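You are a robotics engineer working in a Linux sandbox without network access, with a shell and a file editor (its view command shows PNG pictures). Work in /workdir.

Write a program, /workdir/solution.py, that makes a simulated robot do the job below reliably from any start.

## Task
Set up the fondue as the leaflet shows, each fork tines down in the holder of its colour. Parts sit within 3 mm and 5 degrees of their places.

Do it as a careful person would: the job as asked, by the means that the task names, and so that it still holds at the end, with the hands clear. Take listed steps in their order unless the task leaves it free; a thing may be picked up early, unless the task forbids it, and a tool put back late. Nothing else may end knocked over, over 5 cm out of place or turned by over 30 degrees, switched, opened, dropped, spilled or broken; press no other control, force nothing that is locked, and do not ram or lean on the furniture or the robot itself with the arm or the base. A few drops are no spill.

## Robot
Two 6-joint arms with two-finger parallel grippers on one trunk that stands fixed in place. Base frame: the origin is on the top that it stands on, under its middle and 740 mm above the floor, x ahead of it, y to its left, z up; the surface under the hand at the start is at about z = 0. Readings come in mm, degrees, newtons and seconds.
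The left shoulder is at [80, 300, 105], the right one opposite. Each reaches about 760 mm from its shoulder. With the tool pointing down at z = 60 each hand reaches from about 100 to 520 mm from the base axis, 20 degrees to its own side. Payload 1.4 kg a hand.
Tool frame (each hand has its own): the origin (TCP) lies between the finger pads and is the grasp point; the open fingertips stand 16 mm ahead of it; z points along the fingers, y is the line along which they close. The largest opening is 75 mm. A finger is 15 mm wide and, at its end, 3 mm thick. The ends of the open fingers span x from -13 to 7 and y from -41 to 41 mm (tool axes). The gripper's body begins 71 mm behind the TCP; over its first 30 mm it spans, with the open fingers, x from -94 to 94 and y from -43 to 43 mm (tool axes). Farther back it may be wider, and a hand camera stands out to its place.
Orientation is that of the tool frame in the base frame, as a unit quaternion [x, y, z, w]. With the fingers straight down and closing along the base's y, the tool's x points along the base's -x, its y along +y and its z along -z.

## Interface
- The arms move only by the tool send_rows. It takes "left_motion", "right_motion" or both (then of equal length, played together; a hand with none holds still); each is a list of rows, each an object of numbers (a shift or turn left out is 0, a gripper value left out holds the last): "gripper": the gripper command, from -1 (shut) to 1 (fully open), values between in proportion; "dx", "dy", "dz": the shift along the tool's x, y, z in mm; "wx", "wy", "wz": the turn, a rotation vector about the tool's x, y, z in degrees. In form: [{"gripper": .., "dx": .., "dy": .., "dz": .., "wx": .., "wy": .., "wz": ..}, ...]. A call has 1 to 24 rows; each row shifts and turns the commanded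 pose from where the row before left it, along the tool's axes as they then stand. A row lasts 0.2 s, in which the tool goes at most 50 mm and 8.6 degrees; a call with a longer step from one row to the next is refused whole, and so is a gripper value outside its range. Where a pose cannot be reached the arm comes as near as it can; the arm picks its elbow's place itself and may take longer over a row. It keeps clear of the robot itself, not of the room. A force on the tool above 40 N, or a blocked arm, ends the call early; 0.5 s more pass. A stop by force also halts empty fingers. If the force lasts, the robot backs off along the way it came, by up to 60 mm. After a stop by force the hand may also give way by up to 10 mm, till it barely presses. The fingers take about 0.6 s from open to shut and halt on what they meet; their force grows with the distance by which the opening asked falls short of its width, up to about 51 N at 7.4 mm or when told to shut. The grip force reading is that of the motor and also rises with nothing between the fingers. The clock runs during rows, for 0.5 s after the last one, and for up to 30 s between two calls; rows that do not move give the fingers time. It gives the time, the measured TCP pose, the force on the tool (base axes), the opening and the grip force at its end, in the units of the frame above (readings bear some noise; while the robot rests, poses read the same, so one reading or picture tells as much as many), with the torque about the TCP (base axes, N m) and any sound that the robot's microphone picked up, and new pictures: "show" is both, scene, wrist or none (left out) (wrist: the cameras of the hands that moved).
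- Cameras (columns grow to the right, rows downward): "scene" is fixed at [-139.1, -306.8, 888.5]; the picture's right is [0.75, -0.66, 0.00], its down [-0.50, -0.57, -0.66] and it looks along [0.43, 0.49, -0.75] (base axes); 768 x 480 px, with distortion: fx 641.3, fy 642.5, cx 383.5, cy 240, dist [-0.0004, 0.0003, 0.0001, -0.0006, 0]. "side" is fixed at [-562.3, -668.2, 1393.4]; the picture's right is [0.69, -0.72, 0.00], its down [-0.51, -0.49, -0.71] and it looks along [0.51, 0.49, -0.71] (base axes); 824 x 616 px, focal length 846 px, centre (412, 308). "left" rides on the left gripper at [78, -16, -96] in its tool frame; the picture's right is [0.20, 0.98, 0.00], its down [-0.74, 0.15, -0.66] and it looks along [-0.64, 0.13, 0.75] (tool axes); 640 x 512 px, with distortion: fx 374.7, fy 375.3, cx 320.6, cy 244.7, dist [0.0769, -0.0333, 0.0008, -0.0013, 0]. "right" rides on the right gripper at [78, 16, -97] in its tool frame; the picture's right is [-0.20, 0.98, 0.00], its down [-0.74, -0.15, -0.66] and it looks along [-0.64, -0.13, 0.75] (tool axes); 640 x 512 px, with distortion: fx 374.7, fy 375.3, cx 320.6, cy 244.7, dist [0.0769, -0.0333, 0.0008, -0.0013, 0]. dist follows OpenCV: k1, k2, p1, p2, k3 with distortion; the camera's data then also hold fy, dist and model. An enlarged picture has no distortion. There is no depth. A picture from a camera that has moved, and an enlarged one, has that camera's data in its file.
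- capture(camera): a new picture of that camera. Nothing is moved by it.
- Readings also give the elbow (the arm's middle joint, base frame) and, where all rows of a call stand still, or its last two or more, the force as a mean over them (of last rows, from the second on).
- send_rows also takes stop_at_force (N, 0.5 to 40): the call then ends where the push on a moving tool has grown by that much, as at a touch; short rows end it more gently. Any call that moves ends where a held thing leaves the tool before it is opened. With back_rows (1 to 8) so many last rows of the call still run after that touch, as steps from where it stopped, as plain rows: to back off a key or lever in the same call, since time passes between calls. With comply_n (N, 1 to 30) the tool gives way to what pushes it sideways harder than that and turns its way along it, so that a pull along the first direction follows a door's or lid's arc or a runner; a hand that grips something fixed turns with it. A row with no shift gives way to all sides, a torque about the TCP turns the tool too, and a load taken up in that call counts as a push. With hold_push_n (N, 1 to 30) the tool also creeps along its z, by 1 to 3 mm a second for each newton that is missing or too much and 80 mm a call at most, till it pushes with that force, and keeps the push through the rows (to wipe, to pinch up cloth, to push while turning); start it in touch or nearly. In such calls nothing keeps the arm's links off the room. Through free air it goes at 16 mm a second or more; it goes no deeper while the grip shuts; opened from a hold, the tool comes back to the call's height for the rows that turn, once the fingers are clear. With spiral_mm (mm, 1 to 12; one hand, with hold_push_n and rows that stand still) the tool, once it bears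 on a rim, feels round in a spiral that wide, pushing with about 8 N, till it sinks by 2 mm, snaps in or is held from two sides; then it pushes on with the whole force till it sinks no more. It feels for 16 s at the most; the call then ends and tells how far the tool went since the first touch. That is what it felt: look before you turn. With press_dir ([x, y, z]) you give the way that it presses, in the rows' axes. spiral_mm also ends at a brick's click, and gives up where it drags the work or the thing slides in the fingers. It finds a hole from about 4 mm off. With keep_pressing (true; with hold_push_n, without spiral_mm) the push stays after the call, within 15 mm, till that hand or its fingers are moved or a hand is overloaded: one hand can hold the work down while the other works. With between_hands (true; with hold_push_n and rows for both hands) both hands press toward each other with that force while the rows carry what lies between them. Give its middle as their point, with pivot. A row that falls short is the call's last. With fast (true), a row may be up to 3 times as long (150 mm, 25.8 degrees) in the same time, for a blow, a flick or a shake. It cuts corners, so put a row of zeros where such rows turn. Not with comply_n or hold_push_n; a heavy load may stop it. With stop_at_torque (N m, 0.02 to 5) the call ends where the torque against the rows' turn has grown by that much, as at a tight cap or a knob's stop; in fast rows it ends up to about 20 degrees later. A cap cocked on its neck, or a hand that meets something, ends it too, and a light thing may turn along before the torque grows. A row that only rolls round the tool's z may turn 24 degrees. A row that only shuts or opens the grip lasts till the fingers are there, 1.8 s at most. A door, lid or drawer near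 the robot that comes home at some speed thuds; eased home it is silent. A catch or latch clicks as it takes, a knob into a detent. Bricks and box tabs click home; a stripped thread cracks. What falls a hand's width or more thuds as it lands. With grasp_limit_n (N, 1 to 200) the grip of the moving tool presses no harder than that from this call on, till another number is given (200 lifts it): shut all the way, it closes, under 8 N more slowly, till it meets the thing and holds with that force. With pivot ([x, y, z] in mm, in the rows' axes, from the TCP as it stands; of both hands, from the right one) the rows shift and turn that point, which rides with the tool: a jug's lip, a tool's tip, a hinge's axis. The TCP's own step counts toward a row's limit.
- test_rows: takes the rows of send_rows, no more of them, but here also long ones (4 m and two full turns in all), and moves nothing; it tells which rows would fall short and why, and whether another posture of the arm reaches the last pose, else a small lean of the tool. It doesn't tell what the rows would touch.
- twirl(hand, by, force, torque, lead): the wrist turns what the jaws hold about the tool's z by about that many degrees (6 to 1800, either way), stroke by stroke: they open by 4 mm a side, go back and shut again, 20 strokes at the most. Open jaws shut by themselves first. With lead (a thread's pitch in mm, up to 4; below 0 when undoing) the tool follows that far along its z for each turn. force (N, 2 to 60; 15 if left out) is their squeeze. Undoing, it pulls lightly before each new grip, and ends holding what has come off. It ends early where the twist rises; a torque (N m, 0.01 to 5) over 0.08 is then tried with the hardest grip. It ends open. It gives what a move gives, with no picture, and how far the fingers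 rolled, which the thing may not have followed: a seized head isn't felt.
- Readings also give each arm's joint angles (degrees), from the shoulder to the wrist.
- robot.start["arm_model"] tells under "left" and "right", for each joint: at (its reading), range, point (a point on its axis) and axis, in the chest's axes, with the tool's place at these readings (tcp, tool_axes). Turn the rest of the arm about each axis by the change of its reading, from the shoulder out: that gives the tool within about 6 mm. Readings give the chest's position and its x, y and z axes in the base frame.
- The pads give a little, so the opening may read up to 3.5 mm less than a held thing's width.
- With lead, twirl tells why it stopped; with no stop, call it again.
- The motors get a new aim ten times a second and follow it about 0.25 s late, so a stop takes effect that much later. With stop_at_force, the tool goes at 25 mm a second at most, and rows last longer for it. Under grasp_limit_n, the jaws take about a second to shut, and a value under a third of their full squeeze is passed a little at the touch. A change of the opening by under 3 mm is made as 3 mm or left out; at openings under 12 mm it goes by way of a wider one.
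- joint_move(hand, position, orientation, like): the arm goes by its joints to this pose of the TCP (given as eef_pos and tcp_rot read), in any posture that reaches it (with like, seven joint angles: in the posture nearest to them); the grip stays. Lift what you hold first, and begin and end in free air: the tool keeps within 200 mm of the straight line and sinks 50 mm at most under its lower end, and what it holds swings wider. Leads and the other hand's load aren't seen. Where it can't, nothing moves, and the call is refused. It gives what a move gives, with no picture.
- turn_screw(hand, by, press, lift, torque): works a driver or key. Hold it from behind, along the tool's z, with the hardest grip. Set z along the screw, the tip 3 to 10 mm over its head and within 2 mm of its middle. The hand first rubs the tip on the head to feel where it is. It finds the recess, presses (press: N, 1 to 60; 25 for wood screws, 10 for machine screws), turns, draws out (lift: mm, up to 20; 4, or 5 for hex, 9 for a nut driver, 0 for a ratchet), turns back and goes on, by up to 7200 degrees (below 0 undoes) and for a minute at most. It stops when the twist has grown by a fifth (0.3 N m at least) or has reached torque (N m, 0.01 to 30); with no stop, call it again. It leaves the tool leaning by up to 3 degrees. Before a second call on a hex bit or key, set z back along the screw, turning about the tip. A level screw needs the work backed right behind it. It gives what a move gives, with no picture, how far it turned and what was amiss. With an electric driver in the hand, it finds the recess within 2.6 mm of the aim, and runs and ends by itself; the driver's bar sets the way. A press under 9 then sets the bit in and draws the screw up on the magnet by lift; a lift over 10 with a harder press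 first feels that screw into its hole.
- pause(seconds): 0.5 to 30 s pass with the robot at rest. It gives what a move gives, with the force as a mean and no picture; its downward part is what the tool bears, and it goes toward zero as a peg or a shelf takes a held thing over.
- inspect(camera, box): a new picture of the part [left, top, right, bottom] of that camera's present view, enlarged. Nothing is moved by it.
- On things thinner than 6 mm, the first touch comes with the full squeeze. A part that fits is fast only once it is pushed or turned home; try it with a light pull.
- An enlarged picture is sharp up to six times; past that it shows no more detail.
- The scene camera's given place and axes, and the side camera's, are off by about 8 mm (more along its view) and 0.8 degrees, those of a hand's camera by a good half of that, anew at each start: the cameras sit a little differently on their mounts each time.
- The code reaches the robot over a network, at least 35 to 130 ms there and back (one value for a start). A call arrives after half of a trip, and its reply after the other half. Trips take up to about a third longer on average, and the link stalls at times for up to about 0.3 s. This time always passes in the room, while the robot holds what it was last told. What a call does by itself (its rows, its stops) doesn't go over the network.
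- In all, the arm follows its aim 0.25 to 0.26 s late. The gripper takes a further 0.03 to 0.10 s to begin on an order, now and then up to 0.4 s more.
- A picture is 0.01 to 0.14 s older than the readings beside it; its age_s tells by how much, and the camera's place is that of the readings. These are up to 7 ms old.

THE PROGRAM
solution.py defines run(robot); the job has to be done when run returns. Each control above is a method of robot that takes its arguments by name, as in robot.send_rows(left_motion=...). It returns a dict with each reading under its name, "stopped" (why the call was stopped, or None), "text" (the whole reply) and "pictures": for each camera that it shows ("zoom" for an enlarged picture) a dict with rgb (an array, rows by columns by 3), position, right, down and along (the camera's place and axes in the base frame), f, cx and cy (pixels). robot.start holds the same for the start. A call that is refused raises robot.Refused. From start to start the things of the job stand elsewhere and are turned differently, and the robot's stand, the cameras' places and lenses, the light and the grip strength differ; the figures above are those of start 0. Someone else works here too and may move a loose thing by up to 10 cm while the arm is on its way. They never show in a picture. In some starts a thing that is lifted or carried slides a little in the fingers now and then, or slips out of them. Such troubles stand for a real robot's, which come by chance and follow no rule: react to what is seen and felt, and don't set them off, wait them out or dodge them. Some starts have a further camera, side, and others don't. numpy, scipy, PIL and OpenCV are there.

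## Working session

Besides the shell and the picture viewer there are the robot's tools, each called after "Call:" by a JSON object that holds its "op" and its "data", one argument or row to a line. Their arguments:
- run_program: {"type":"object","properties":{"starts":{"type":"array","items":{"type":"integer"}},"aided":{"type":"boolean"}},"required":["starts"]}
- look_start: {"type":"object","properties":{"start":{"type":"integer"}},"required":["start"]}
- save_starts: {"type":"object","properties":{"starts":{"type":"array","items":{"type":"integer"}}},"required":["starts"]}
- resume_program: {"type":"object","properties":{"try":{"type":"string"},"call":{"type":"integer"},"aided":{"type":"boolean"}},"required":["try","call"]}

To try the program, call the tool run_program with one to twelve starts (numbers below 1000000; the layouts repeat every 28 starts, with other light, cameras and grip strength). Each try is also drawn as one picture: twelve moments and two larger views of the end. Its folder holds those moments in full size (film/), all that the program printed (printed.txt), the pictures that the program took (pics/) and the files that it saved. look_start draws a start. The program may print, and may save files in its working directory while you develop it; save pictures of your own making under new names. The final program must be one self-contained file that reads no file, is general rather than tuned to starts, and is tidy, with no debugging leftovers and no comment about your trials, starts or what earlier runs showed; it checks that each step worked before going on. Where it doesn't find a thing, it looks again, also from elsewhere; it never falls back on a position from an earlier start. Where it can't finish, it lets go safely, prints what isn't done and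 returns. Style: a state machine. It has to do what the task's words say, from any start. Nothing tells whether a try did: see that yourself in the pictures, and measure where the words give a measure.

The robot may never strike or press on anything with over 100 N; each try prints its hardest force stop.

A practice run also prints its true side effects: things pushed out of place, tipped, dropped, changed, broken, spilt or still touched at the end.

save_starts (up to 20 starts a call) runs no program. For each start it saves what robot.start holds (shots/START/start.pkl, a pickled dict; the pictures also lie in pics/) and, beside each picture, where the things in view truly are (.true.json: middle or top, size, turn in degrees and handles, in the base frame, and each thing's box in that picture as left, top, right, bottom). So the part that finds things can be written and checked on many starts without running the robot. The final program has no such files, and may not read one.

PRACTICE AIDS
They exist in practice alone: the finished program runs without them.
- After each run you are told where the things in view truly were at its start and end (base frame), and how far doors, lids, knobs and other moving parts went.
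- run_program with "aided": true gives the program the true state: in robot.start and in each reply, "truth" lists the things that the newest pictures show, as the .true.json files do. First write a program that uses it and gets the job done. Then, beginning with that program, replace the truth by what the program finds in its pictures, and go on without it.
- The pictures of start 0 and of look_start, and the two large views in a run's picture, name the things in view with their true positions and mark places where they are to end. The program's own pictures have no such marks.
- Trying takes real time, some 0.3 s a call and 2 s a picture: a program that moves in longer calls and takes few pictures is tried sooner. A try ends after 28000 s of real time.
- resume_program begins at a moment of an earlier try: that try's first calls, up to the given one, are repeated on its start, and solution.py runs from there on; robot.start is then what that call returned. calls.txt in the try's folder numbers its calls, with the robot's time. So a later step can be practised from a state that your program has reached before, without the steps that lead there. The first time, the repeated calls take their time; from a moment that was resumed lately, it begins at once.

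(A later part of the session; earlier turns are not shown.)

View /workdir/view/a.png

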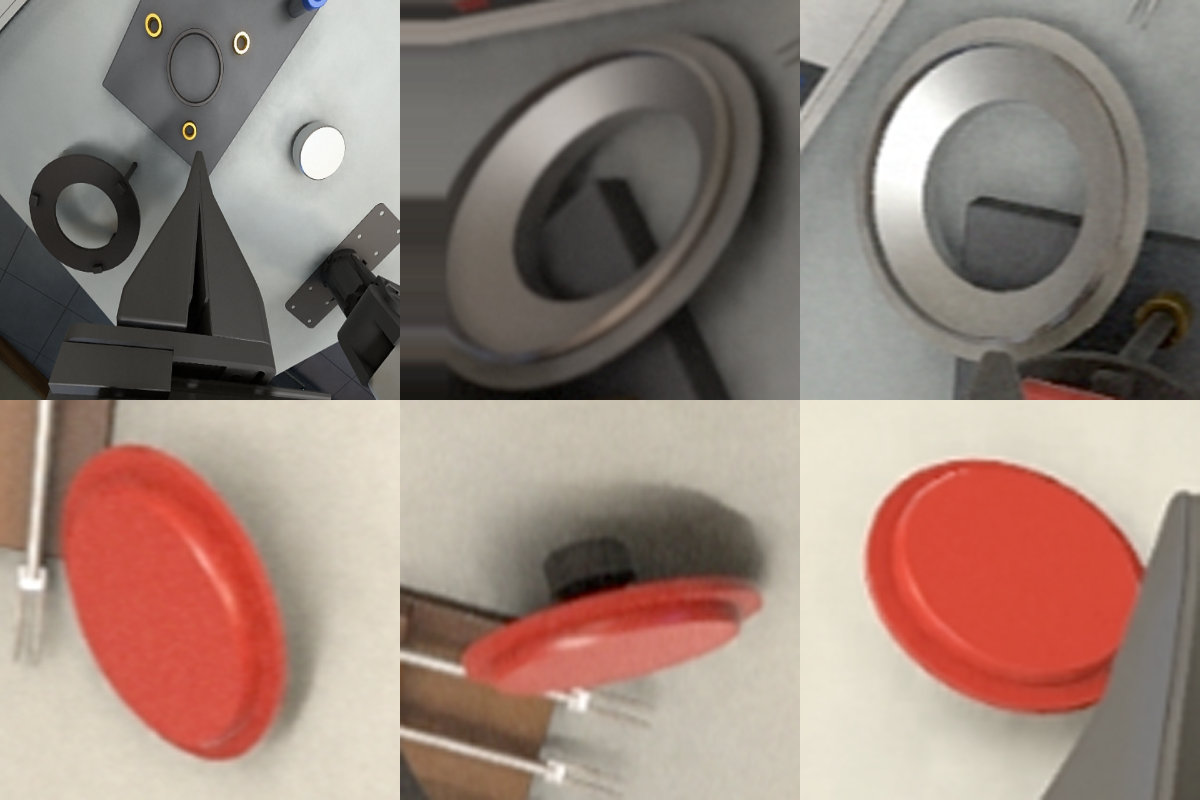

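```bash
cd /workdir/dev; cmp full.py ../solution.py && echo same; wc -l src/*.py; cat src/a_geom.py src/b_shapes.py src/c_belief.py
```

```text
same
   230 src/a_geom.py
   117 src/b_shapes.py
    85 src/c_belief.py
   211 src/d_see.py
    82 src/e_find.py
   251 src/f_arm.py
    93 src/g_things.py
   227 src/h_room.py
   237 src/i_watch.py
   154 src/j_plan.py
   346 src/k_job.py
  2033 total
import collections
import contextlib
import functools
import itertools

import cv2
import numpy as np
from scipy import ndimage
from scipy.sparse.csgraph import dijkstra
from scipy.spatial import ConvexHull, KDTree
from scipy.spatial.transform import Rotation

RAD = np.pi / 180
UP = np.array([0.0, 0.0, 1.0])


# ---------------------------------------------------------------- poses (4x4 matrices or stacks of them; mm, degrees)

def pose(R=np.eye(3), p=(0, 0, 0)):
    T = np.zeros((*np.broadcast_shapes(np.shape(R)[:-2], np.shape(p)[:-1]), 4, 4))
    T[..., :3, :3], T[..., :3, 3], T[..., 3, 3] = R, p, 1
    return T


def at(x, y, z):
    return pose(p=np.stack(np.broadcast_arrays(x, y, z), -1))


def up(height):
    return at(0, 0, height)


def about(axis, angle):
    angle, i, j = np.asarray(angle) * RAD, (axis + 1) % 3, (axis + 2) % 3
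    T = np.zeros((*angle.shape, 4, 4))
    T[..., axis, axis] = T[..., 3, 3] = 1
    T[..., i, i] = T[..., j, j] = np.cos(angle)
    T[..., j, i], T[..., i, j] = np.sin(angle), -np.sin(angle)
    return T


def rx(angle):
    return about(0, angle)


def ry(angle):
    return about(1, angle)


def rz(angle):
    return about(2, angle)


def turn(vector):
    return cv2.Rodrigues(np.asarray(vector, float) * RAD)[0]


def turn_of(R):
    return Rotation.from_matrix(R).as_rotvec() / RAD


def inv(T):
    R = np.swapaxes(T[..., :3, :3], -1, -2)
    return pose(R, -(R @ T[..., :3, 3:])[..., 0])


def tidy(T):
    u, _, v = np.linalg.svd(T[:3, :3])
    return pose(u @ v, T[:3, 3])


def carry(T, points):
    return np.asarray(points) @ np.swapaxes(T[..., :3, :3], -1, -2) + (T[..., None, :3, 3] if T.ndim > 2 else T[:3, 3])


def change(A, B):
    """Shift and turn (about A's origin, in the outer axes) that take pose A to pose B."""
    return np.r_[B[:3, 3] - A[:3, 3], turn_of(B[:3, :3] @ A[:3, :3].T)]


def changed(T, step):
    return pose(turn(step[3:]) @ T[:3, :3], T[:3, 3] + step[:3])


def apart(A, B, reach):
    """How far points within reach of the origin may move from pose A to pose B."""
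    step = change(A, B)
    return norm(step[:3]) + reach * norm(step[3:]) * RAD


def lever(arm):
    """Takes a small shift and turn about one point to the same about a point that lies arm further."""
    M = np.eye(6)
    M[:3, 3:] = np.cross(np.eye(3), arm).T * RAD
    return M


def both(R):
    """Turns the axes of a shift and turn."""
    return np.kron(np.eye(2), R[:3, :3])


def norm(v):
    return np.linalg.norm(v, axis=-1)


def unit(v):
    return v / np.maximum(norm(v), 1e-9)[..., None]


def angle_between(a, b):
    return np.arccos(np.clip((unit(a) * unit(b)).sum(-1), -1, 1)) / RAD


def bearing(v):
    return np.arctan2(v[..., 1], v[..., 0]) / RAD


def wrap(angle, period=360):
    return (angle + period / 2) % period - period / 2


def polar(radius, angle, z=0.0):
    return np.stack(np.broadcast_arrays(radius * np.cos(angle * RAD), radius * np.sin(angle * RAD), z), -1)


def grid(*axes):
    """All combinations of the axes' values, as one array for each axis."""
    return [values.ravel() for values in np.meshgrid(*axes, indexing="ij")]


# ---------------------------------------------------------------- shapes

def box(low, high, T=np.eye(4)):
    return carry(T, list(itertools.product(*zip(low, high))))


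class Shape:
    """A thing's solids (upright tubes and convex hulls), the edges that a camera sees on it, and its colours."""

    def __init__(self, tubes=(), hulls=(), rings=(), walls=(), lines=(), marks=(), blur=0.0):
        self.blur = blur                                        # mm by which gloss may shift an edge
        self.tubes = np.array(tubes, float).reshape(-1, 6)      # x, y, inner r, outer r, low z, high z
        self.hulls = [np.array(h, float) for h in hulls]
        self.planes = [np.unique(ConvexHull(h).equations.round(5), axis=0) for h in self.hulls]
        self.rings = list(rings)                                # x, y, r, z
        self.walls = list(walls)                                # x, y, low r, low z, high r, high z
        self.lines = [np.array(ends, float) for ends in lines]
        self.marks = [(colour, np.array(points, float).reshape(-1, 3)) for colour, points in marks]
        bounds = self.hulls + [box((x - r, y - r, a), (x + r, y + r, b)) for x, y, _, r, a, b in self.tubes]
        self.low, self.high = np.vstack(bounds).min(0), np.vstack(bounds).max(0)
        self.middle, self.radius = (self.low + self.high) / 2, norm(self.high - self.low) / 2

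    def edges(self, eye, spacing):
        """Points on the edges as seen from eye, in the shape's own frame, their tangents, and the stretch of edge that each is on."""
        points, tangents, stretches, lines = [], [], [], list(self.lines)
        for x, y, r, z in self.rings:
            angles = np.linspace(0, 360, max(8, int(2 * np.pi * r / spacing)), endpoint=False)
            points.append(polar(r, angles, z) + (x, y, 0))
            tangents.append(polar(1, angles + 90))
            stretches.append(10 * len(points) + angles // 90)
        for x, y, r0, z0, r1, z1 in self.walls:
            away, level_r = eye[:2] - (x, y), r0 + (r1 - r0) * (eye[2] - z0) / (z1 - z0)
            if norm(away) > 1.1 * abs(level_r):
                for sign in (1, -1):
                    angle = bearing(away) + sign * np.arccos(level_r / norm(away)) / RAD
                    lines.append((polar(r0, angle, z0) + (x, y, 0), polar(r1, angle, z1) + (x, y, 0)))
        for a, b in lines:
            count = max(2, int(norm(b - a) / spacing))
            points.append(a + np.outer((np.arange(count) + 0.5) / count, b - a))
            tangents.append(np.tile(unit(b - a), (count, 1)))
            stretches.append(10 * len(points) + norm(points[-1] - a) // 75)
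        return np.vstack(points), np.vstack(tangents), np.hstack(stretches)

    def skin(self, spacing, growth=0.0):
        """Points all over the solids, so far apart at the origin and by growth more for each mm from it."""
        dense = list(self.hulls)
        for x, y, inner, outer, low, high in self.tubes:
            r, z, angle = grid([outer, inner], np.r_[low, high, low:high:spacing / 2], np.arange(0, 360, 4.0))
            dense.append(polar(r, angle, z) + (x, y, 0))
        a, b = grid(np.linspace(0, 1, 17), np.linspace(0, 1, 17))
        shares = np.c_[a, b, 1 - a - b][a + b <= 1]
        shares = shares[np.argsort(shares.min(1), kind="stable")]
        dense += [(shares @ h[ConvexHull(h).simplices]).swapaxes(0, 1).reshape(-1, 3) for h in self.hulls]
        dense, kept = np.vstack(dense), []
        while len(dense):
            kept.append(dense[0])
            dense = dense[norm(dense - dense[0]) > spacing + growth * norm(dense[0])]
        return np.array(kept)

    def surface(self):
        return self.skin(min(9, self.radius / 7) if self.radius < 100 else 16)

    def hides(self, points, eye, grow):
        """Which points the solids, grown by so much, hide from eye."""
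        ray = eye - points
        ray[np.abs(ray) < 1e-6] = 1e-6
        hidden = np.zeros(len(points), bool)
        if len(self.tubes):
            x, y, inner, outer, low, high = self.tubes.T[:, :, None]
            px, py = points[:, 0] - x, points[:, 1] - y
            a = ray[:, 0] ** 2 + ray[:, 1] ** 2
            b, c = px * ray[:, 0] + py * ray[:, 1], px ** 2 + py ** 2
            root = np.sqrt(np.maximum(b * b - a * (c - (outer + grow) ** 2), 0))
            ends = (low - grow - points[:, 2]) / ray[:, 2], (high + grow - points[:, 2]) / ray[:, 2]
            t0 = np.maximum(np.maximum((-b - root) / a, np.minimum(*ends)), 0)
            t1 = np.minimum(np.minimum((-b + root) / a, np.maximum(*ends)), 1)
            widest = np.maximum(a * t0 * t0 + 2 * b * t0, a * t1 * t1 + 2 * b * t1) + c
            hidden |= ((t1 > t0) & (widest > np.maximum(inner - grow, 0) ** 2)).any(0)
        for planes in self.planes:
            slope = ray @ planes[:, :3].T
            t = (grow - points @ planes[:, :3].T - planes[:, 3]) / np.where(slope == 0, 1e-9, slope)
            hidden |= np.where(slope < 0, t, 0).max(1).clip(0) < np.where(slope >= 0, t, 1).min(1).clip(None, 1)
        return hidden

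    def distance(self, points, within=45):
        """Distance of each point from the solids (below zero inside), up to within."""
        result = np.full(points.shape[:-1], float(within))
        near = ((points > self.low - within) & (points < self.high + within)).all(-1)
        points, nearest = points[near], result[near]
        for x, y, inner, outer, low, high in self.tubes:
            r = np.hypot(points[:, 0] - x, points[:, 1] - y)
            across = np.maximum(r - outer, inner - r) if inner else r - outer
            along = np.maximum(points[:, 2] - high, low - points[:, 2])
            nearest = np.minimum(nearest, np.hypot(across.clip(0), along.clip(0)) + np.maximum(across, along).clip(None, 0))
        for planes in self.planes:
            nearest = np.minimum(nearest, (planes[:, :3] @ points.T + planes[:, 3:]).max(0))
        result[near] = nearest
        return result
# ---------------------------------------------------------------- the parts of the set (z = 0 is what each stands on)

def chain(points):
    return list(zip(points, points[1:]))


def outline(x, y, z, T=np.eye(4)):
    return chain(carry(T, [(-x, -y, z), (x, -y, z), (x, y, z), (-x, y, z), (-x, -y, z)]))


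def wall(x, y, r, low, high):
    return x, y, r, low, r, high


def circle(r, z, count=12, start=0.0):
    return polar(r, start + np.arange(count) * 360 / count, z)


COLOURS = ("blue", "yellow", "green", "white")
SLATE_TOP, SOCKET_TOP, HOLDER_FLOOR, HOLDER_TOP = 14.0, 25.4, 14.5, 67.7
SEAT = -25.0
LEG_ANGLES = (90, 210, 330)
LEGS = circle(56, 0, 3, LEG_ANGLES[0])[:, :2]
SOCKETS = LEGS + (SEAT, 0)
HOLDERS = [(82.0, y) for y in (-57.0, -19.0, 19.0, 57.0)]

SLATE = Shape(
    tubes=[(SEAT, 0, 29.5, 32.5, SLATE_TOP, 18.8), *[(x, y, 0, 8.4, SLATE_TOP, SOCKET_TOP) for x, y in SOCKETS],
           *[(x, y, 0, r, z, HOLDER_TOP) for x, y in HOLDERS for r, z in ((8.9, SLATE_TOP), (10.3, 56.7))]],
    hulls=[box((-104.5, -79.5, 0.7), (104.5, 79.5, 12.8))],
    rings=[(SEAT, 0, 30, 19.2), (SEAT, 0, 29, SLATE_TOP), (SEAT, 0, 32.8, SLATE_TOP),
           *[(x, y, 8.7, z) for x, y in SOCKETS for z in (SLATE_TOP, SOCKET_TOP)],
           *[(x, y, 10.4, z) for x, y in HOLDERS for z in (56.4, HOLDER_TOP)]],
    walls=[*[wall(x, y, 8.7, SLATE_TOP, SOCKET_TOP) for x, y in SOCKETS],
           *[wall(x, y, *sizes) for x, y in HOLDERS for sizes in ((8.9, SLATE_TOP, 56), (10.4, 57, HOLDER_TOP))]],
    lines=outline(104.85, 79.85, 12.8) + outline(104.85, 79.85, 0.5),
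    marks=[("dark", np.column_stack(grid([-95, -45, -5, 45], [-70, -15, 15, 70], [SLATE_TOP]))),
           ("brass", np.vstack([circle(6.5, SOCKET_TOP, 4) + (x, y, 0) for x, y in SOCKETS])),
           ("painted", np.vstack([circle(8, HOLDER_TOP, 4) + (x, y, 0) for x, y in HOLDERS]))])

BURNER = Shape(
    tubes=[(0, 0, 0, 27.7, 1, 22), (0, 0, 0, 24.5, 22, 31), (0, 0, 0, 23.5, 31, 32)],
    rings=[(0, 0, 27.7, 0.9), (0, 0, 28, 21.9), (0, 0, 24.5, 24), (0, 0, 24.5, 31), (0, 0, 23.5, 32), (0, 0, 11.9, 32.1)],
    walls=[wall(0, 0, 28, 2, 22)],
    marks=[("dark", circle(7, 32.1, 6)), ("plain", circle(18, 32.1))])

FLAME_RING = Shape(
    tubes=[(0, 0, 13.5, 27.6, 8, 10.8), (0, 0, 25, 27.8, 0.3, 9)],
    rings=[(0, 0, 28, 0), (0, 0, 27.8, 10.8), (0, 0, 13.4, 10.8), *[(x, y, 2.5, 10.9) for x, y, _ in circle(21, 0, 8)]],
    walls=[wall(0, 0, 27.9, 0, 9)],
    marks=[("brass", circle(21, 11.1, 8, 22.5)), ("not brass", np.vstack([circle(6, 11.1, 4), circle(38, 11.1)]))])

STAND = Shape(
    tubes=[(0, 0, 36, 61.7, 59.6, 63.7), *[(x, y, 0, 3.6, 0.9, 60) for x, y in LEGS]],
    hulls=[box((50.5, -5.5, 63.7), (59, 5.5, 70), rz(a)) for a in LEG_ANGLES],
    rings=[*[(0, 0, r, z) for r in (36, 61.7) for z in (59.5, 63.7)], *[(x, y, 3.4, 0.8) for x, y in LEGS]],
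    walls=[wall(x, y, 3.7, 1, 59.5) for x, y in LEGS],
    marks=[("dark", circle(46, 64.1))])

POT = Shape(
    tubes=[*[(0, 0, 45.1 + 0.107 * (z + 7), 47.2 + 0.107 * z, max(z, 1), min(z + 7, 55.7)) for z in range(0, 56, 7)], (0, 0, 0, 45, 1, 4)],
    hulls=[box((-14.4, 51, 42), (14.4, 69.2, 46.6), rz(a)) for a in (0, 180)],
    rings=[(0, 0, 53.75, 55.7), (0, 0, 50.8, 55.7), (0, 0, 47.8, 2.2)],
    walls=[(0, 0, 47.9, 2, 53.65, 55.7)],
    lines=[carry(rz(a) @ up(z), ends) for a in (0, 180) for z in (41.8, 46.7)
           for ends in ([(-12, 69.3, 0), (12, 69.3, 0)], *[[(x, 54, 0), (x, 67, 0)] for x in (-14.5, 14.5)])],
    marks=[("cream", circle(32, 56.1)), ("red", circle(52.2, 56.1)), ("red", np.column_stack(grid([-8, 8], [-62, 62], [48])))])

GUARD = Shape(
    tubes=[(0, 0, 31.8, 34, 14, 24), (0, 0, 45, 56, 6.9, 8.9), (0, 0, 40, 47, 9, 11.5), (0, 0, 34, 40, 11.5, 14), (0, 0, 47, 49, 0.5, 7)],
    rings=[(0, 0, 56, 6.8), (0, 0, 56, 8.9), (0, 0, 34, 16), (0, 0, 33.9, 24), (0, 0, 31.9, 24), (0, 0, 31.8, 14)],
    walls=[wall(0, 0, 34, 16, 24)],
    marks=[("plain", circle(46, 12.5))])

LID = Shape(
    tubes=[(0, 0, 0, 35.8, 5.2, 8.3), (0, 0, 0, 18, 8, 11.1), (0, 0, 0, 4.8, 11, 19.5), (0, 0, 0, 10.6, 19.3, 27.8), (0, 0, 0, 30, 0.5, 5.5)],
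    rings=[(0, 0, 35.8, 5.1), (0, 0, 35.9, 8.2), (0, 0, 10.8, 19.3), (0, 0, 10.5, 28)],
    walls=[wall(0, 0, 10.8, 19.3, 27.6), wall(0, 0, 4.8, 12.6, 19.3)],
    marks=[("red", circle(27, 10)), ("dark", circle(5, 28.5, 4))])


def fork_shape(colour):
    """A fork stands on its tines."""
    return Shape(
        tubes=[(0, 0, 0, 5.8, 98, 155), (0, 0, 0, 1.6, 2, 98)],
        rings=[(0, 0, 5.9, 98.4), (0, 0, 5, 156.3)],
        walls=[wall(0, 0, 6, 99, 154), wall(0, 0, 1.7, 23, 94), (0, 0, 3, 94, 5.7, 98)],
        marks=[(colour, np.column_stack(grid([0], [0], np.linspace(103, 151, 6)))),
               ("not " + colour, np.column_stack(grid([-15, 15], [0], [80, 110, 125, 140, 170])))],
        blur=0.45)


# ---------------------------------------------------------------- the robot

@functools.cache
def fingers(gap):
    hulls, lines = [], []
    for side in (1, -1):
        def spots(*points):
            return np.array([(x, side * (gap / 2 + y), z) for x, y, z in points])
        hulls += [spots(*[(x, y, 16) for x in (7, -5) for y in (0, 2.5)], (7, 0, -11), (7, 7.3, -11), (-29, 0, -11), (-29, 4, -11)),
                  spots((7, 0, -11), (7, 7.3, -11), (-29, 0, -11), (-29, 4, -11), (-50, 1, -35), (-50, 9, -35),
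                        *[(x, y, z) for x in (7, -72) for y, z in ((2, -48), (23.5, -50), (2, -66), (23.5, -66))])]
        lines += [spots((7, 2.58, 15), (7, 6.8, -8.6)), spots((7, 8.1, -13.2), (6.8, 23.6, -50)), spots((6.5, 0.5, 16), (6.5, 2, 16))]
        if gap > 60:
            lines += [spots((-5.8, -0.4, 14), (-41.4, 1.6, -25)), spots((5, 0, 16), (-3, 0, 16))]
    return Shape(hulls=hulls, lines=lines)


def camera_housing(side):
    return Shape(hulls=[box((55, -16 * side - 24, -135), (104, -16 * side + 24, -80)), box((0, -30, -150), (60, 30, -105))])


PALM = Shape(hulls=[box((-94, -43, -100), (7, 43, -66)), box((-94, -55, -66), (-70, 55, -48))])
LINKS = [Shape([(0, 0, 0, 50, -105, 45)]), Shape([(0, 0, 0, 45, -35, 300)]), Shape([(-50, 0, 0, 48, -35, 70), (-60, 0, 0, 38, 70, 280)]),
         Shape([(0, 0, 0, 48, -35, 105)]), Shape([(0, 0, 0, 40, -30, 70)])]
MAST = Shape([(0, 0, 0, 50, 0, 80), (0, 0, 0, 30, 80, 900)])
# ---------------------------------------------------------------- what is believed: a tree of frames and a Kalman filter

class Frame:
    """A pose within a parent frame, with the shape that stands there: as a screen it is wider by grow, as an obstacle by berth."""

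    def __init__(self, T=np.eye(4), parent=None, shape=None, grow=-0.25, berth=0):
        self.T, self.parent, self.shape, self.grow, self.berth = np.array(T), parent, shape, grow, berth
        self.slots = np.zeros(0, int)

    @property
    def world(self):
        return self.T if self.parent is None else self.parent.world @ self.T

    def lineage(self):
        return [self] + (self.parent.lineage() if self.parent else [])

    def slopes(self):
        """How each of the frame's unknowns shifts and turns it, in its parent's axes."""
        return np.eye(6)

    def correct(self, step):
        self.T = changed(self.T, step)


class Belief:
    """The joint covariance of the errors of all frames that are not known exactly."""

    MODEL_ERROR = np.array([0.15, 0.15, 0.15, 0.12, 0.12, 0.12])

    def __init__(self):
        self.frames, self.cov = [], np.zeros((0, 0))

    def add(self, frame, sigmas):
        frame.slots = len(self.cov) + np.arange(len(sigmas))
        self.frames.append(frame)
        self.cov = np.pad(self.cov, (0, len(sigmas)))
        self.loosen(frame.slots, sigmas)
        return frame

    def loosen(self, slots, doubt, keep=1.0):
        """Keeps this share of the errors in these slots and adds new ones (sigmas or a covariance)."""
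        self.cov[slots] *= np.reshape(keep, (-1, 1))
        self.cov[:, slots] *= keep
        self.cov[np.ix_(slots, slots)] += doubt if np.ndim(doubt) == 2 else np.diag(np.square(doubt))

    def link(self, thing, base):
        """How the unknowns shift and turn a thing against a base frame, in the room's axes."""
        H, origin = np.zeros((6, len(self.cov))), thing.world[:3, 3]
        for sign, end in ((1, thing), (-1, base)):
            for frame in end.lineage() if end else []:
                if len(frame.slots):
                    axes = both(frame.parent.world) if frame.parent else np.eye(6)
                    H[:, frame.slots] += sign * lever(origin - frame.world[:3, 3]) @ axes @ frame.slopes()
        return H

    def doubt(self, thing, base=None):
        H = self.link(thing, base)
        return H @ self.cov @ H.T

    def hand_over(self, thing, parent):
        """Makes a thing ride on another frame."""
        back = inv(parent.world) if parent else np.eye(4)
        H = both(back) @ self.link(thing, parent)
        self.cov[thing.slots] = H @ self.cov
        self.cov[:, thing.slots] = self.cov @ H.T
        thing.T, thing.parent = back @ thing.world, parent

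    def measure(self, H, information, pull):
        gain = self.cov @ H.T @ np.linalg.inv(np.eye(6) + information @ H @ self.cov @ H.T)
        self.cov = self.cov - gain @ information @ H @ self.cov
        self.cov = (self.cov + self.cov.T) / 2
        step = gain @ pull
        for frame in self.frames:
            frame.correct(step[frame.slots])

    def learn(self, fit):
        size = np.repeat([norm(fit.step[:3]), norm(fit.step[3:])], 3)
        damping = np.linalg.inv(np.eye(6) + fit.information @ np.diag(self.MODEL_ERROR ** 2 + (0.03 * size) ** 2))
        self.measure(self.link(fit.thing, fit.view), damping @ fit.information, damping @ (fit.information + fit.firmness) @ fit.step)

    def level(self, thing, base, height):
        """Takes it as given that a thing stands upright at this height."""
        information = np.diag([0, 0, 10, 25, 25, 0])
        T = thing.world
        self.measure(self.link(thing, base), information, information @ np.r_[0, 0, height - T[2, 3], np.cross(T[:3, 2], UP) / RAD])
```

```bash
cd /workdir/dev; cat src/d_see.py src/e_find.py
```

```text
# ---------------------------------------------------------------- pictures, and fitting shapes to their edges

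def camera_pose(picture):
    return tidy(pose(np.c_[picture["right"], picture["down"], picture["along"]], picture["position"]))


def in_sight(points, eye, things):
    """Which points none of these things hides from eye."""
    seen = np.ones(len(points), bool)
    for thing in things:
        T = thing.world
        rays, middle = points[seen] - eye, carry(T, thing.shape.middle) - eye
        share = np.clip(rays @ middle / (rays * rays).sum(1), 0, 1)
        passing = norm(rays * share[:, None] - middle) < thing.shape.radius + 5
        if passing.any():
            passing[passing] = thing.shape.hides(carry(inv(T), rays[passing] + eye), carry(inv(T), eye), thing.grow)
            seen[seen] = ~passing
    return seen


class View(Frame):
    """A picture, taken by a camera's frame among the robot's parts that block its sight."""

    FINEST = 3.0            # pixels for each mm, beyond which enlarging shows more than the shapes hold

    def __init__(self, picture, camera, blockers):
        super().__init__(parent=camera)
        eye = self.world[:3, 3]
        self.blockers = [b for b in blockers if b.shape.distance(carry(inv(b.world), [eye]))[0] > 5]
        self.rgb = picture["rgb"]
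        self.f = np.array([picture["f"], picture.get("fy", picture["f"])])
        self.centre = np.array([picture["cx"], picture["cy"]]) - 0.5
        self.dist = picture.get("dist", np.zeros(5))
        self.size = np.array(self.rgb.shape[1::-1])

    def glare(self):
        """Where the picture is blown out, so that no edge can show."""
        return cv2.erode(cv2.blur(self.rgb, (3, 3)).min(2), np.ones((5, 5))) > 245

    @property
    def dazzled(self):
        return self.glare.mean() > 0.15

    def levels(self):
        levels = [cv2.GaussianBlur(np.sqrt(self.rgb.astype(np.float32) + 4) * 16, (0, 0), 0.7)]
        for _ in range(3):
            levels.append(cv2.pyrDown(levels[-1]))
        return levels

    def narrow(self, points):
        """Narrows the view to the part that shows these points, if that is small enough to be worth it, and gives that part."""
        pixels, depth = self.project(points[self.sees(points)])
        if len(pixels) < 5:
            return None
        fineness = self.f[0] / np.median(depth)
        share = max(*(np.ptp(pixels, axis=0) + 24 * fineness) / self.size, fineness / self.FINEST, 1 / 6)
        if share > 0.75:
            return None
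        corner = ((pixels.min(0) + pixels.max(0) - share * self.size) / 2).clip(0, (1 - share) * self.size)
        self.f, self.centre = self.f / share, (self.centre - corner) / share
        return np.r_[corner, corner + share * self.size].astype(int).tolist()

    def project(self, points):
        """Pixels and depths of points in the room."""
        local = carry(inv(self.world), points)
        depth = local[..., 2]
        a, b = (np.clip(local[..., i] / np.maximum(depth, 1), -1.2, 1.2) for i in (0, 1))
        k1, k2, p1, p2, _ = self.dist
        r = a * a + b * b
        gain = 1 + k1 * r + k2 * r * r
        bent = np.stack([a * gain + 2 * p1 * a * b + p2 * (r + 2 * a * a), b * gain + 2 * p2 * a * b + p1 * (r + 2 * b * b)], -1)
        return bent * self.f + self.centre, depth

    def sees(self, points, things=()):
        """Which points lie in the picture, hidden neither by the robot nor by these things."""
        pixels, depth = self.project(points)
        seen = (depth > 20) & (pixels > 3).all(-1) & (pixels < self.size - 4).all(-1)
        seen[seen] = in_sight(points[seen], self.world[:3, 3], [*self.blockers, *things])
        return seen

    def shows(self, thing, others):
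        """The share of a thing's edges that lies in the picture with nothing else before it."""
        points = thing.shape.edges(carry(inv(thing.world), self.world[:3, 3]), 4)[0]
        return self.sees(carry(thing.world, points), others).mean()

    def sample(self, pixels, level=0):
        flat = (pixels.reshape(-1, pixels.shape[-2], 2) / 2 ** level).astype(np.float32)
        values = cv2.remap(self.levels[level], flat, None, cv2.INTER_LINEAR, borderMode=cv2.BORDER_REPLICATE)
        return values.reshape(*pixels.shape[:-1], 3)

    def colours(self, points, things=()):
        """The colours of those of the points that can be seen."""
        points = points[self.sees(points, things)]
        return self.sample(self.project(points)[0][None])[0] if len(points) else np.zeros((0, 3))


class Trace:
    """The visible edge points of a thing in a view."""

    POINT_SHARE = 0.2       # neighbouring edge points err alike, so each counts for only so much
    BLUR = 0.8              # pixels by which a point may lie off its edge
    STRETCH_ERROR = 0.2     # mm and pixels by which a stretch of edge may be off as a whole

    def __init__(self, view, thing, others, spacing=6):
        T, eye = thing.world, view.world[:3, 3]
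        scale = norm(carry(T, thing.shape.middle) - eye) / view.f[0]
        points, tangents, stretches = thing.shape.edges(carry(inv(T), eye), max(spacing * scale, 1.0))
        points, tangents = carry(T, points), tangents @ T[:3, :3].T
        keep = view.sees(points, others) & (np.abs((unit(points - eye) * tangents).sum(1)) < 0.985)
        self.view, self.points, self.stretches = view, points[keep], stretches[keep]
        self.blur = np.hypot(self.BLUR, thing.shape.blur / scale)
        self.pixels, self.depths = view.project(self.points)
        self.along = unit(view.project(self.points + 0.1 * tangents[keep])[0] - self.pixels)
        self.normal = self.along[:, ::-1] * (1, -1)
        pull = ((view.project(self.points + 0.1 * np.eye(3)[:, None])[0] - self.pixels) * self.normal).sum(2).T / 0.1
        self.slopes = np.c_[pull, np.cross(self.points - T[:3, 3], pull) * RAD]     # pixels for each mm and degree

    def search(self, reach, count=5):
        """Offsets and strengths of the clearest picture edges within reach across each point."""
        level = int(np.clip(np.ceil(np.log2(reach / 20)), 0, 3))
        step = 2 ** level
        across = np.arange(-int(reach / step) - 2, int(reach / step) + 3) * step
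        along = np.array([-2.5, -1.25, 0, 1.25, 2.5]) * min(step, 2)
        spots = (self.pixels[:, None, None] + along[:, None, None] * self.along[:, None, None]
                 + across[:, None] * self.normal[:, None, None])
        values = self.view.sample(spots, level)
        rise = norm(((values[:, :, 2:] - values[:, :, :-2]) / 2).mean(1))
        sideways = norm(values[:, -1, 1:-1] - values[:, 0, 1:-1]) / (along[-1] - along[0]) * step
        left, mid, right = rise[:, :-2], rise[:, 1:-1], rise[:, 2:]
        peak = (mid > left) & (mid >= right) & (sideways[:, 1:-1] < 0.7 * mid)
        offset = across[2:-2] + step * 0.5 * (right - left) / np.maximum(2 * mid - left - right, 1e-6)
        above = np.maximum(mid - np.clip(2.2 * np.percentile(rise, 25), 1.0, 4.0), 0)
        strength = peak * above / (above + 4)
        best = np.argsort(-strength, 1)[:, :count]
        return np.take_along_axis(offset, best, 1), np.take_along_axis(strength, best, 1), step

    def evidence(self, weights, pulls):
        """The information about the thing's pose, and the pull on it, from those of its points."""
        J, members = self.slopes, self.stretches == np.unique(self.stretches)[:, None]
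        slack = members @ (1 + (self.view.f[0] / self.depths) ** 2) / members.sum(1) * self.STRETCH_ERROR ** 2
        sums = members @ (J * weights[:, None])
        absorbed = sums.T / (members @ weights + 1 / slack)
        return (J.T * weights) @ J - absorbed @ sums, pulls @ J - absorbed @ (members @ pulls)

    def promise(self):
        """The information that a picture may be expected to give."""
        weights = np.full(len(self.points), 0.6 * self.POINT_SHARE / self.blur ** 2)
        return self.evidence(weights, 0 * weights)[0]


class Fit:
    """The step (with a prior covariance, sought over spread) that lays a thing's edges on those in a view."""

    STRAY = 0.08            # the weight of the chance that a point has no edge in the picture

    def __init__(self, view, thing, others, prior, spread=None, starts=24):
        self.view, self.thing, self.others = view, thing, others
        self.firmness, self.information = np.linalg.inv(prior + 1e-6 * np.eye(6)), np.zeros((6, 6))
        self.step, self.gain, self.count = np.zeros(6), 0.0, 0
        self.keyed = 0.0                    # how many more than by chance match, of those that would move if the thing spun
        self.share = self.proven = 0.0      # the share of the edge points that match: of those clear of glare, and of all
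        spread = prior if spread is None else np.linalg.inv(self.firmness + np.diag(np.power(spread, -2.0)))
        for _ in range(6):
            reach = self.improve(spread, starts)
            if reach <= 5:
                break
            spread, starts = spread / 9 + (reach > 12) * self.cov * 8 / 9, max(1, starts // 3)
        if reach:
            self.improve(self.cov, 1)

    @property
    def cov(self):
        return np.linalg.inv(self.firmness + self.information)

    @property
    def placed(self):
        return Frame(changed(self.thing.world, self.step), shape=self.thing.shape)

    def improve(self, spread, starts):
        placed = self.placed
        trace = Trace(self.view, placed, [placed, *self.others])
        legible = ~self.view.glare[tuple(np.rint(trace.pixels).astype(int).T[::-1])]
        self.count = legible.sum()
        if self.count < 8:
            self.share = self.proven = 0.0
            return 0
        J = trace.slopes
        reach = np.clip(2.5 * np.percentile(np.sqrt(((J @ spread) * J).sum(1)), 80), 4, 150)
        offsets, strengths, fine = trace.search(reach)
        steps = np.random.default_rng(0).normal(size=(starts, 6)) @ np.linalg.cholesky(spread + 1e-9 * np.eye(6)).T
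        steps[0] = 0
        squares = (J[:, :, None] * J[:, None, :]).reshape(len(J), -1)
        for width in np.r_[np.geomspace(max(reach / 4, fine), trace.blur * fine, 8), [trace.blur * fine] * 3]:
            miss = (offsets - (steps @ J.T)[:, :, None]) / width
            match = strengths * np.exp(-0.5 * np.minimum(miss * miss, 60))
            total = match.sum(2) + self.STRAY
            weight = trace.POINT_SHARE * match / total[:, :, None] / width ** 2
            information = (weight.sum(2) @ squares).reshape(starts, 6, 6)
            pull = (weight * offsets).sum(2) @ J - self.firmness @ self.step
            steps = np.linalg.solve(information + self.firmness, pull[:, :, None])[:, :, 0]
        moved = steps + self.step
        gain = trace.POINT_SHARE * np.log(total / self.STRAY).sum(1) - 0.5 * ((moved @ self.firmness) * moved).sum(1)
        best = gain.argmax()
        matched = total[best] > 2 * self.STRAY
        self.gain, self.share, self.proven = gain[best], matched[legible].mean(), matched.mean()
        self.keyed = (matched - 0.35) @ (legible & (np.abs(J[:, 3:] @ placed.T[:3, 2]) * trace.depths > 0.02 * self.view.f[0]))
        self.information, pull = trace.evidence(weight[best].sum(1), (weight[best] * offsets).sum(1))
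        self.step = change(self.thing.world, changed(placed.world, self.cov @ (pull - self.firmness @ self.step)))
        return reach
# ---------------------------------------------------------------- finding a thing anywhere on the table

# Each colour's ranges of brightness, of red over green and of green over blue, as logarithms against the table's own.
TINTS = {"dark": ((-9, -0.35), (-0.2, 0.22), (-0.2, 0.22)), "plain": ((-9, 9), (-0.2, 0.22), (-0.25, 0.25)),
         "white": ((0.08, 9), (-0.15, 0.15), (-0.15, 0.15)), "cream": ((-0.6, 9), (0, 0.22), (0.02, 0.32)),
         "red": ((-9, 9), (0.25, 9), (-0.15, 0.4)), "brass": ((-9, 9), (0, 0.5), (0.35, 9)),
         "yellow": ((-0.45, 9), (-0.15, 0.35), (0.4, 9)), "green": ((-9, 9), (-9, -0.25), (0.15, 9)),
         "blue": ((-9, 9), (-9, 0), (-9, -0.28)), "table": ((-0.42, 0.22), (-0.1, 0.1), (-0.13, 0.13))}
TABLE_STEP, TABLE_SIZE = 20.0, (34, 62)
TABLE = np.column_stack(grid(*map(np.arange, TABLE_SIZE), [0])) * TABLE_STEP + (40, -440, 0)
CELL = 3.0


def has_colour(values, table, colour):
    if colour == "painted":
        return np.any([has_colour(values, table, each) for each in COLOURS], 0)
    if colour.startswith("not "):
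        return ~has_colour(values, table, colour[4:])
    ratios = (values / table) ** 2
    tint = np.log(np.stack([ratios.mean(-1), ratios[..., 0] / ratios[..., 1], ratios[..., 1] / ratios[..., 2]], -1))
    low, high = np.transpose(TINTS[colour])
    return ((tint > low) & (tint < high)).all(-1)


def looks_right(view, table, fit):
    """Whether a fit has edges enough to speak for itself, or else each visible group of marks has its colour; the first has to show."""
    groups = [has_colour(view.colours(carry(fit.placed.world, points), fit.others), table, colour) for colour, points in fit.thing.shape.marks]
    return fit.count > (80 if view.dazzled else 200) and fit.share > 0.85 or len(groups[0]) >= 3 and all(group.mean() >= 0.5 for group in groups if len(group) >= 3)


def likely_poses(view, table, thing, lying, others, count=3):
    """The shifts and turns of a lying pose with which a thing best matches a view's colours and the run of its edges."""
    eye = view.world[:3, 3]
    spots = TABLE[view.sees(TABLE) & (norm(TABLE - eye) < 1.9 * view.f[0])]
    if len(spots) < 4:
        return []
    turns = rz(thing.table_turns) @ lying
    above = carry(inv(lying), 1000 * UP)
    edges, tangents, _ = thing.shape.edges(above, thing.shape.radius / 7)
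    shown = ~thing.shape.hides(edges, above, -0.25) & (np.abs(tangents @ unit(above)) < 0.2)
    edges, tangents = carry(turns, edges[shown]), tangents[shown] @ turns[:, :3, :3].swapaxes(1, 2)
    margin = int(norm(edges[0, :, :2]).max() / CELL) + 6
    xs, ys = (np.arange(low - margin * CELL, high + (margin + 1) * CELL, CELL) for low, high in zip(spots.min(0), spots.max(0)[:2]))
    level = int(np.clip(np.log2(CELL * view.f[0] / np.median(norm(spots - eye))), 0, 2))

    @functools.cache
    def layer(z):
        """The picture laid flat at a height, and where it shows that height."""
        points = np.stack(np.broadcast_arrays(xs[:, None], ys, z), -1)
        few = points[1::3, 1::3]
        seen = view.sees(few.reshape(-1, 3), others).reshape(few.shape[:2]).astype(np.float32)
        return view.sample(view.project(points)[0], level), cv2.resize(seen, (len(ys), len(xs)))

    colours = np.zeros((len(turns), len(xs) - 2 * margin, len(ys) - 2 * margin), np.float32)
    for colour, points in thing.shape.marks:
        points = carry(turns, points)
        values, seen = layer(round(points[0, :, 2].mean()))
        match = cv2.dilate(has_colour(values, table, colour).astype(np.float32), np.ones((3, 3))) * seen + 0.45 * (1 - seen)
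        match /= points.shape[1] * len(thing.shape.marks)
        for total, cells in zip(colours, np.rint(points[..., :2] / CELL).astype(int) + margin):
            for i, j in cells:
                total += match[i:i + total.shape[0], j:j + total.shape[1]]
    kept = np.flatnonzero(colours > 0.55)
    kept = kept[np.argsort(-colours.flat[kept])[:50000]]
    k, i, j = np.unravel_index(kept, colours.shape)
    score = colours.flat[kept]

    heights = 4 * np.rint(edges[0, :, 2] / 4)
    cells = np.rint(edges[..., :2] / CELL).astype(int) + margin
    for z in np.unique(heights) if len(kept) else ():
        values, seen = layer(z)
        slope = cv2.Sobel(values, -1, 0, 1) + 1j * cv2.Sobel(values, -1, 1, 0)
        run = seen * (slope ** 2).sum(2) / ((np.abs(slope) ** 2).sum(2) + 60 ** 2)
        for n in np.flatnonzero(heights == z):
            across = (tangents[:, n, 1] + 1j * tangents[:, n, 0]) ** 2
            score += (run[i + cells[k, n, 0], j + cells[k, n, 1]] * across[k]).real / len(heights)

    poses, found = at(xs[i + margin], ys[j + margin], 0) @ turns[k], []
    while len(score) and score.max() > 0.98 and len(found) < count:
        found.append(poses[score.argmax()])
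        score[(norm(poses[:, :2, 3] - found[-1][:2, 3]) < 15) & (angle_between(poses[:, :3, 0], found[-1][:3, 0]) < 90)] = 0
    return found
```

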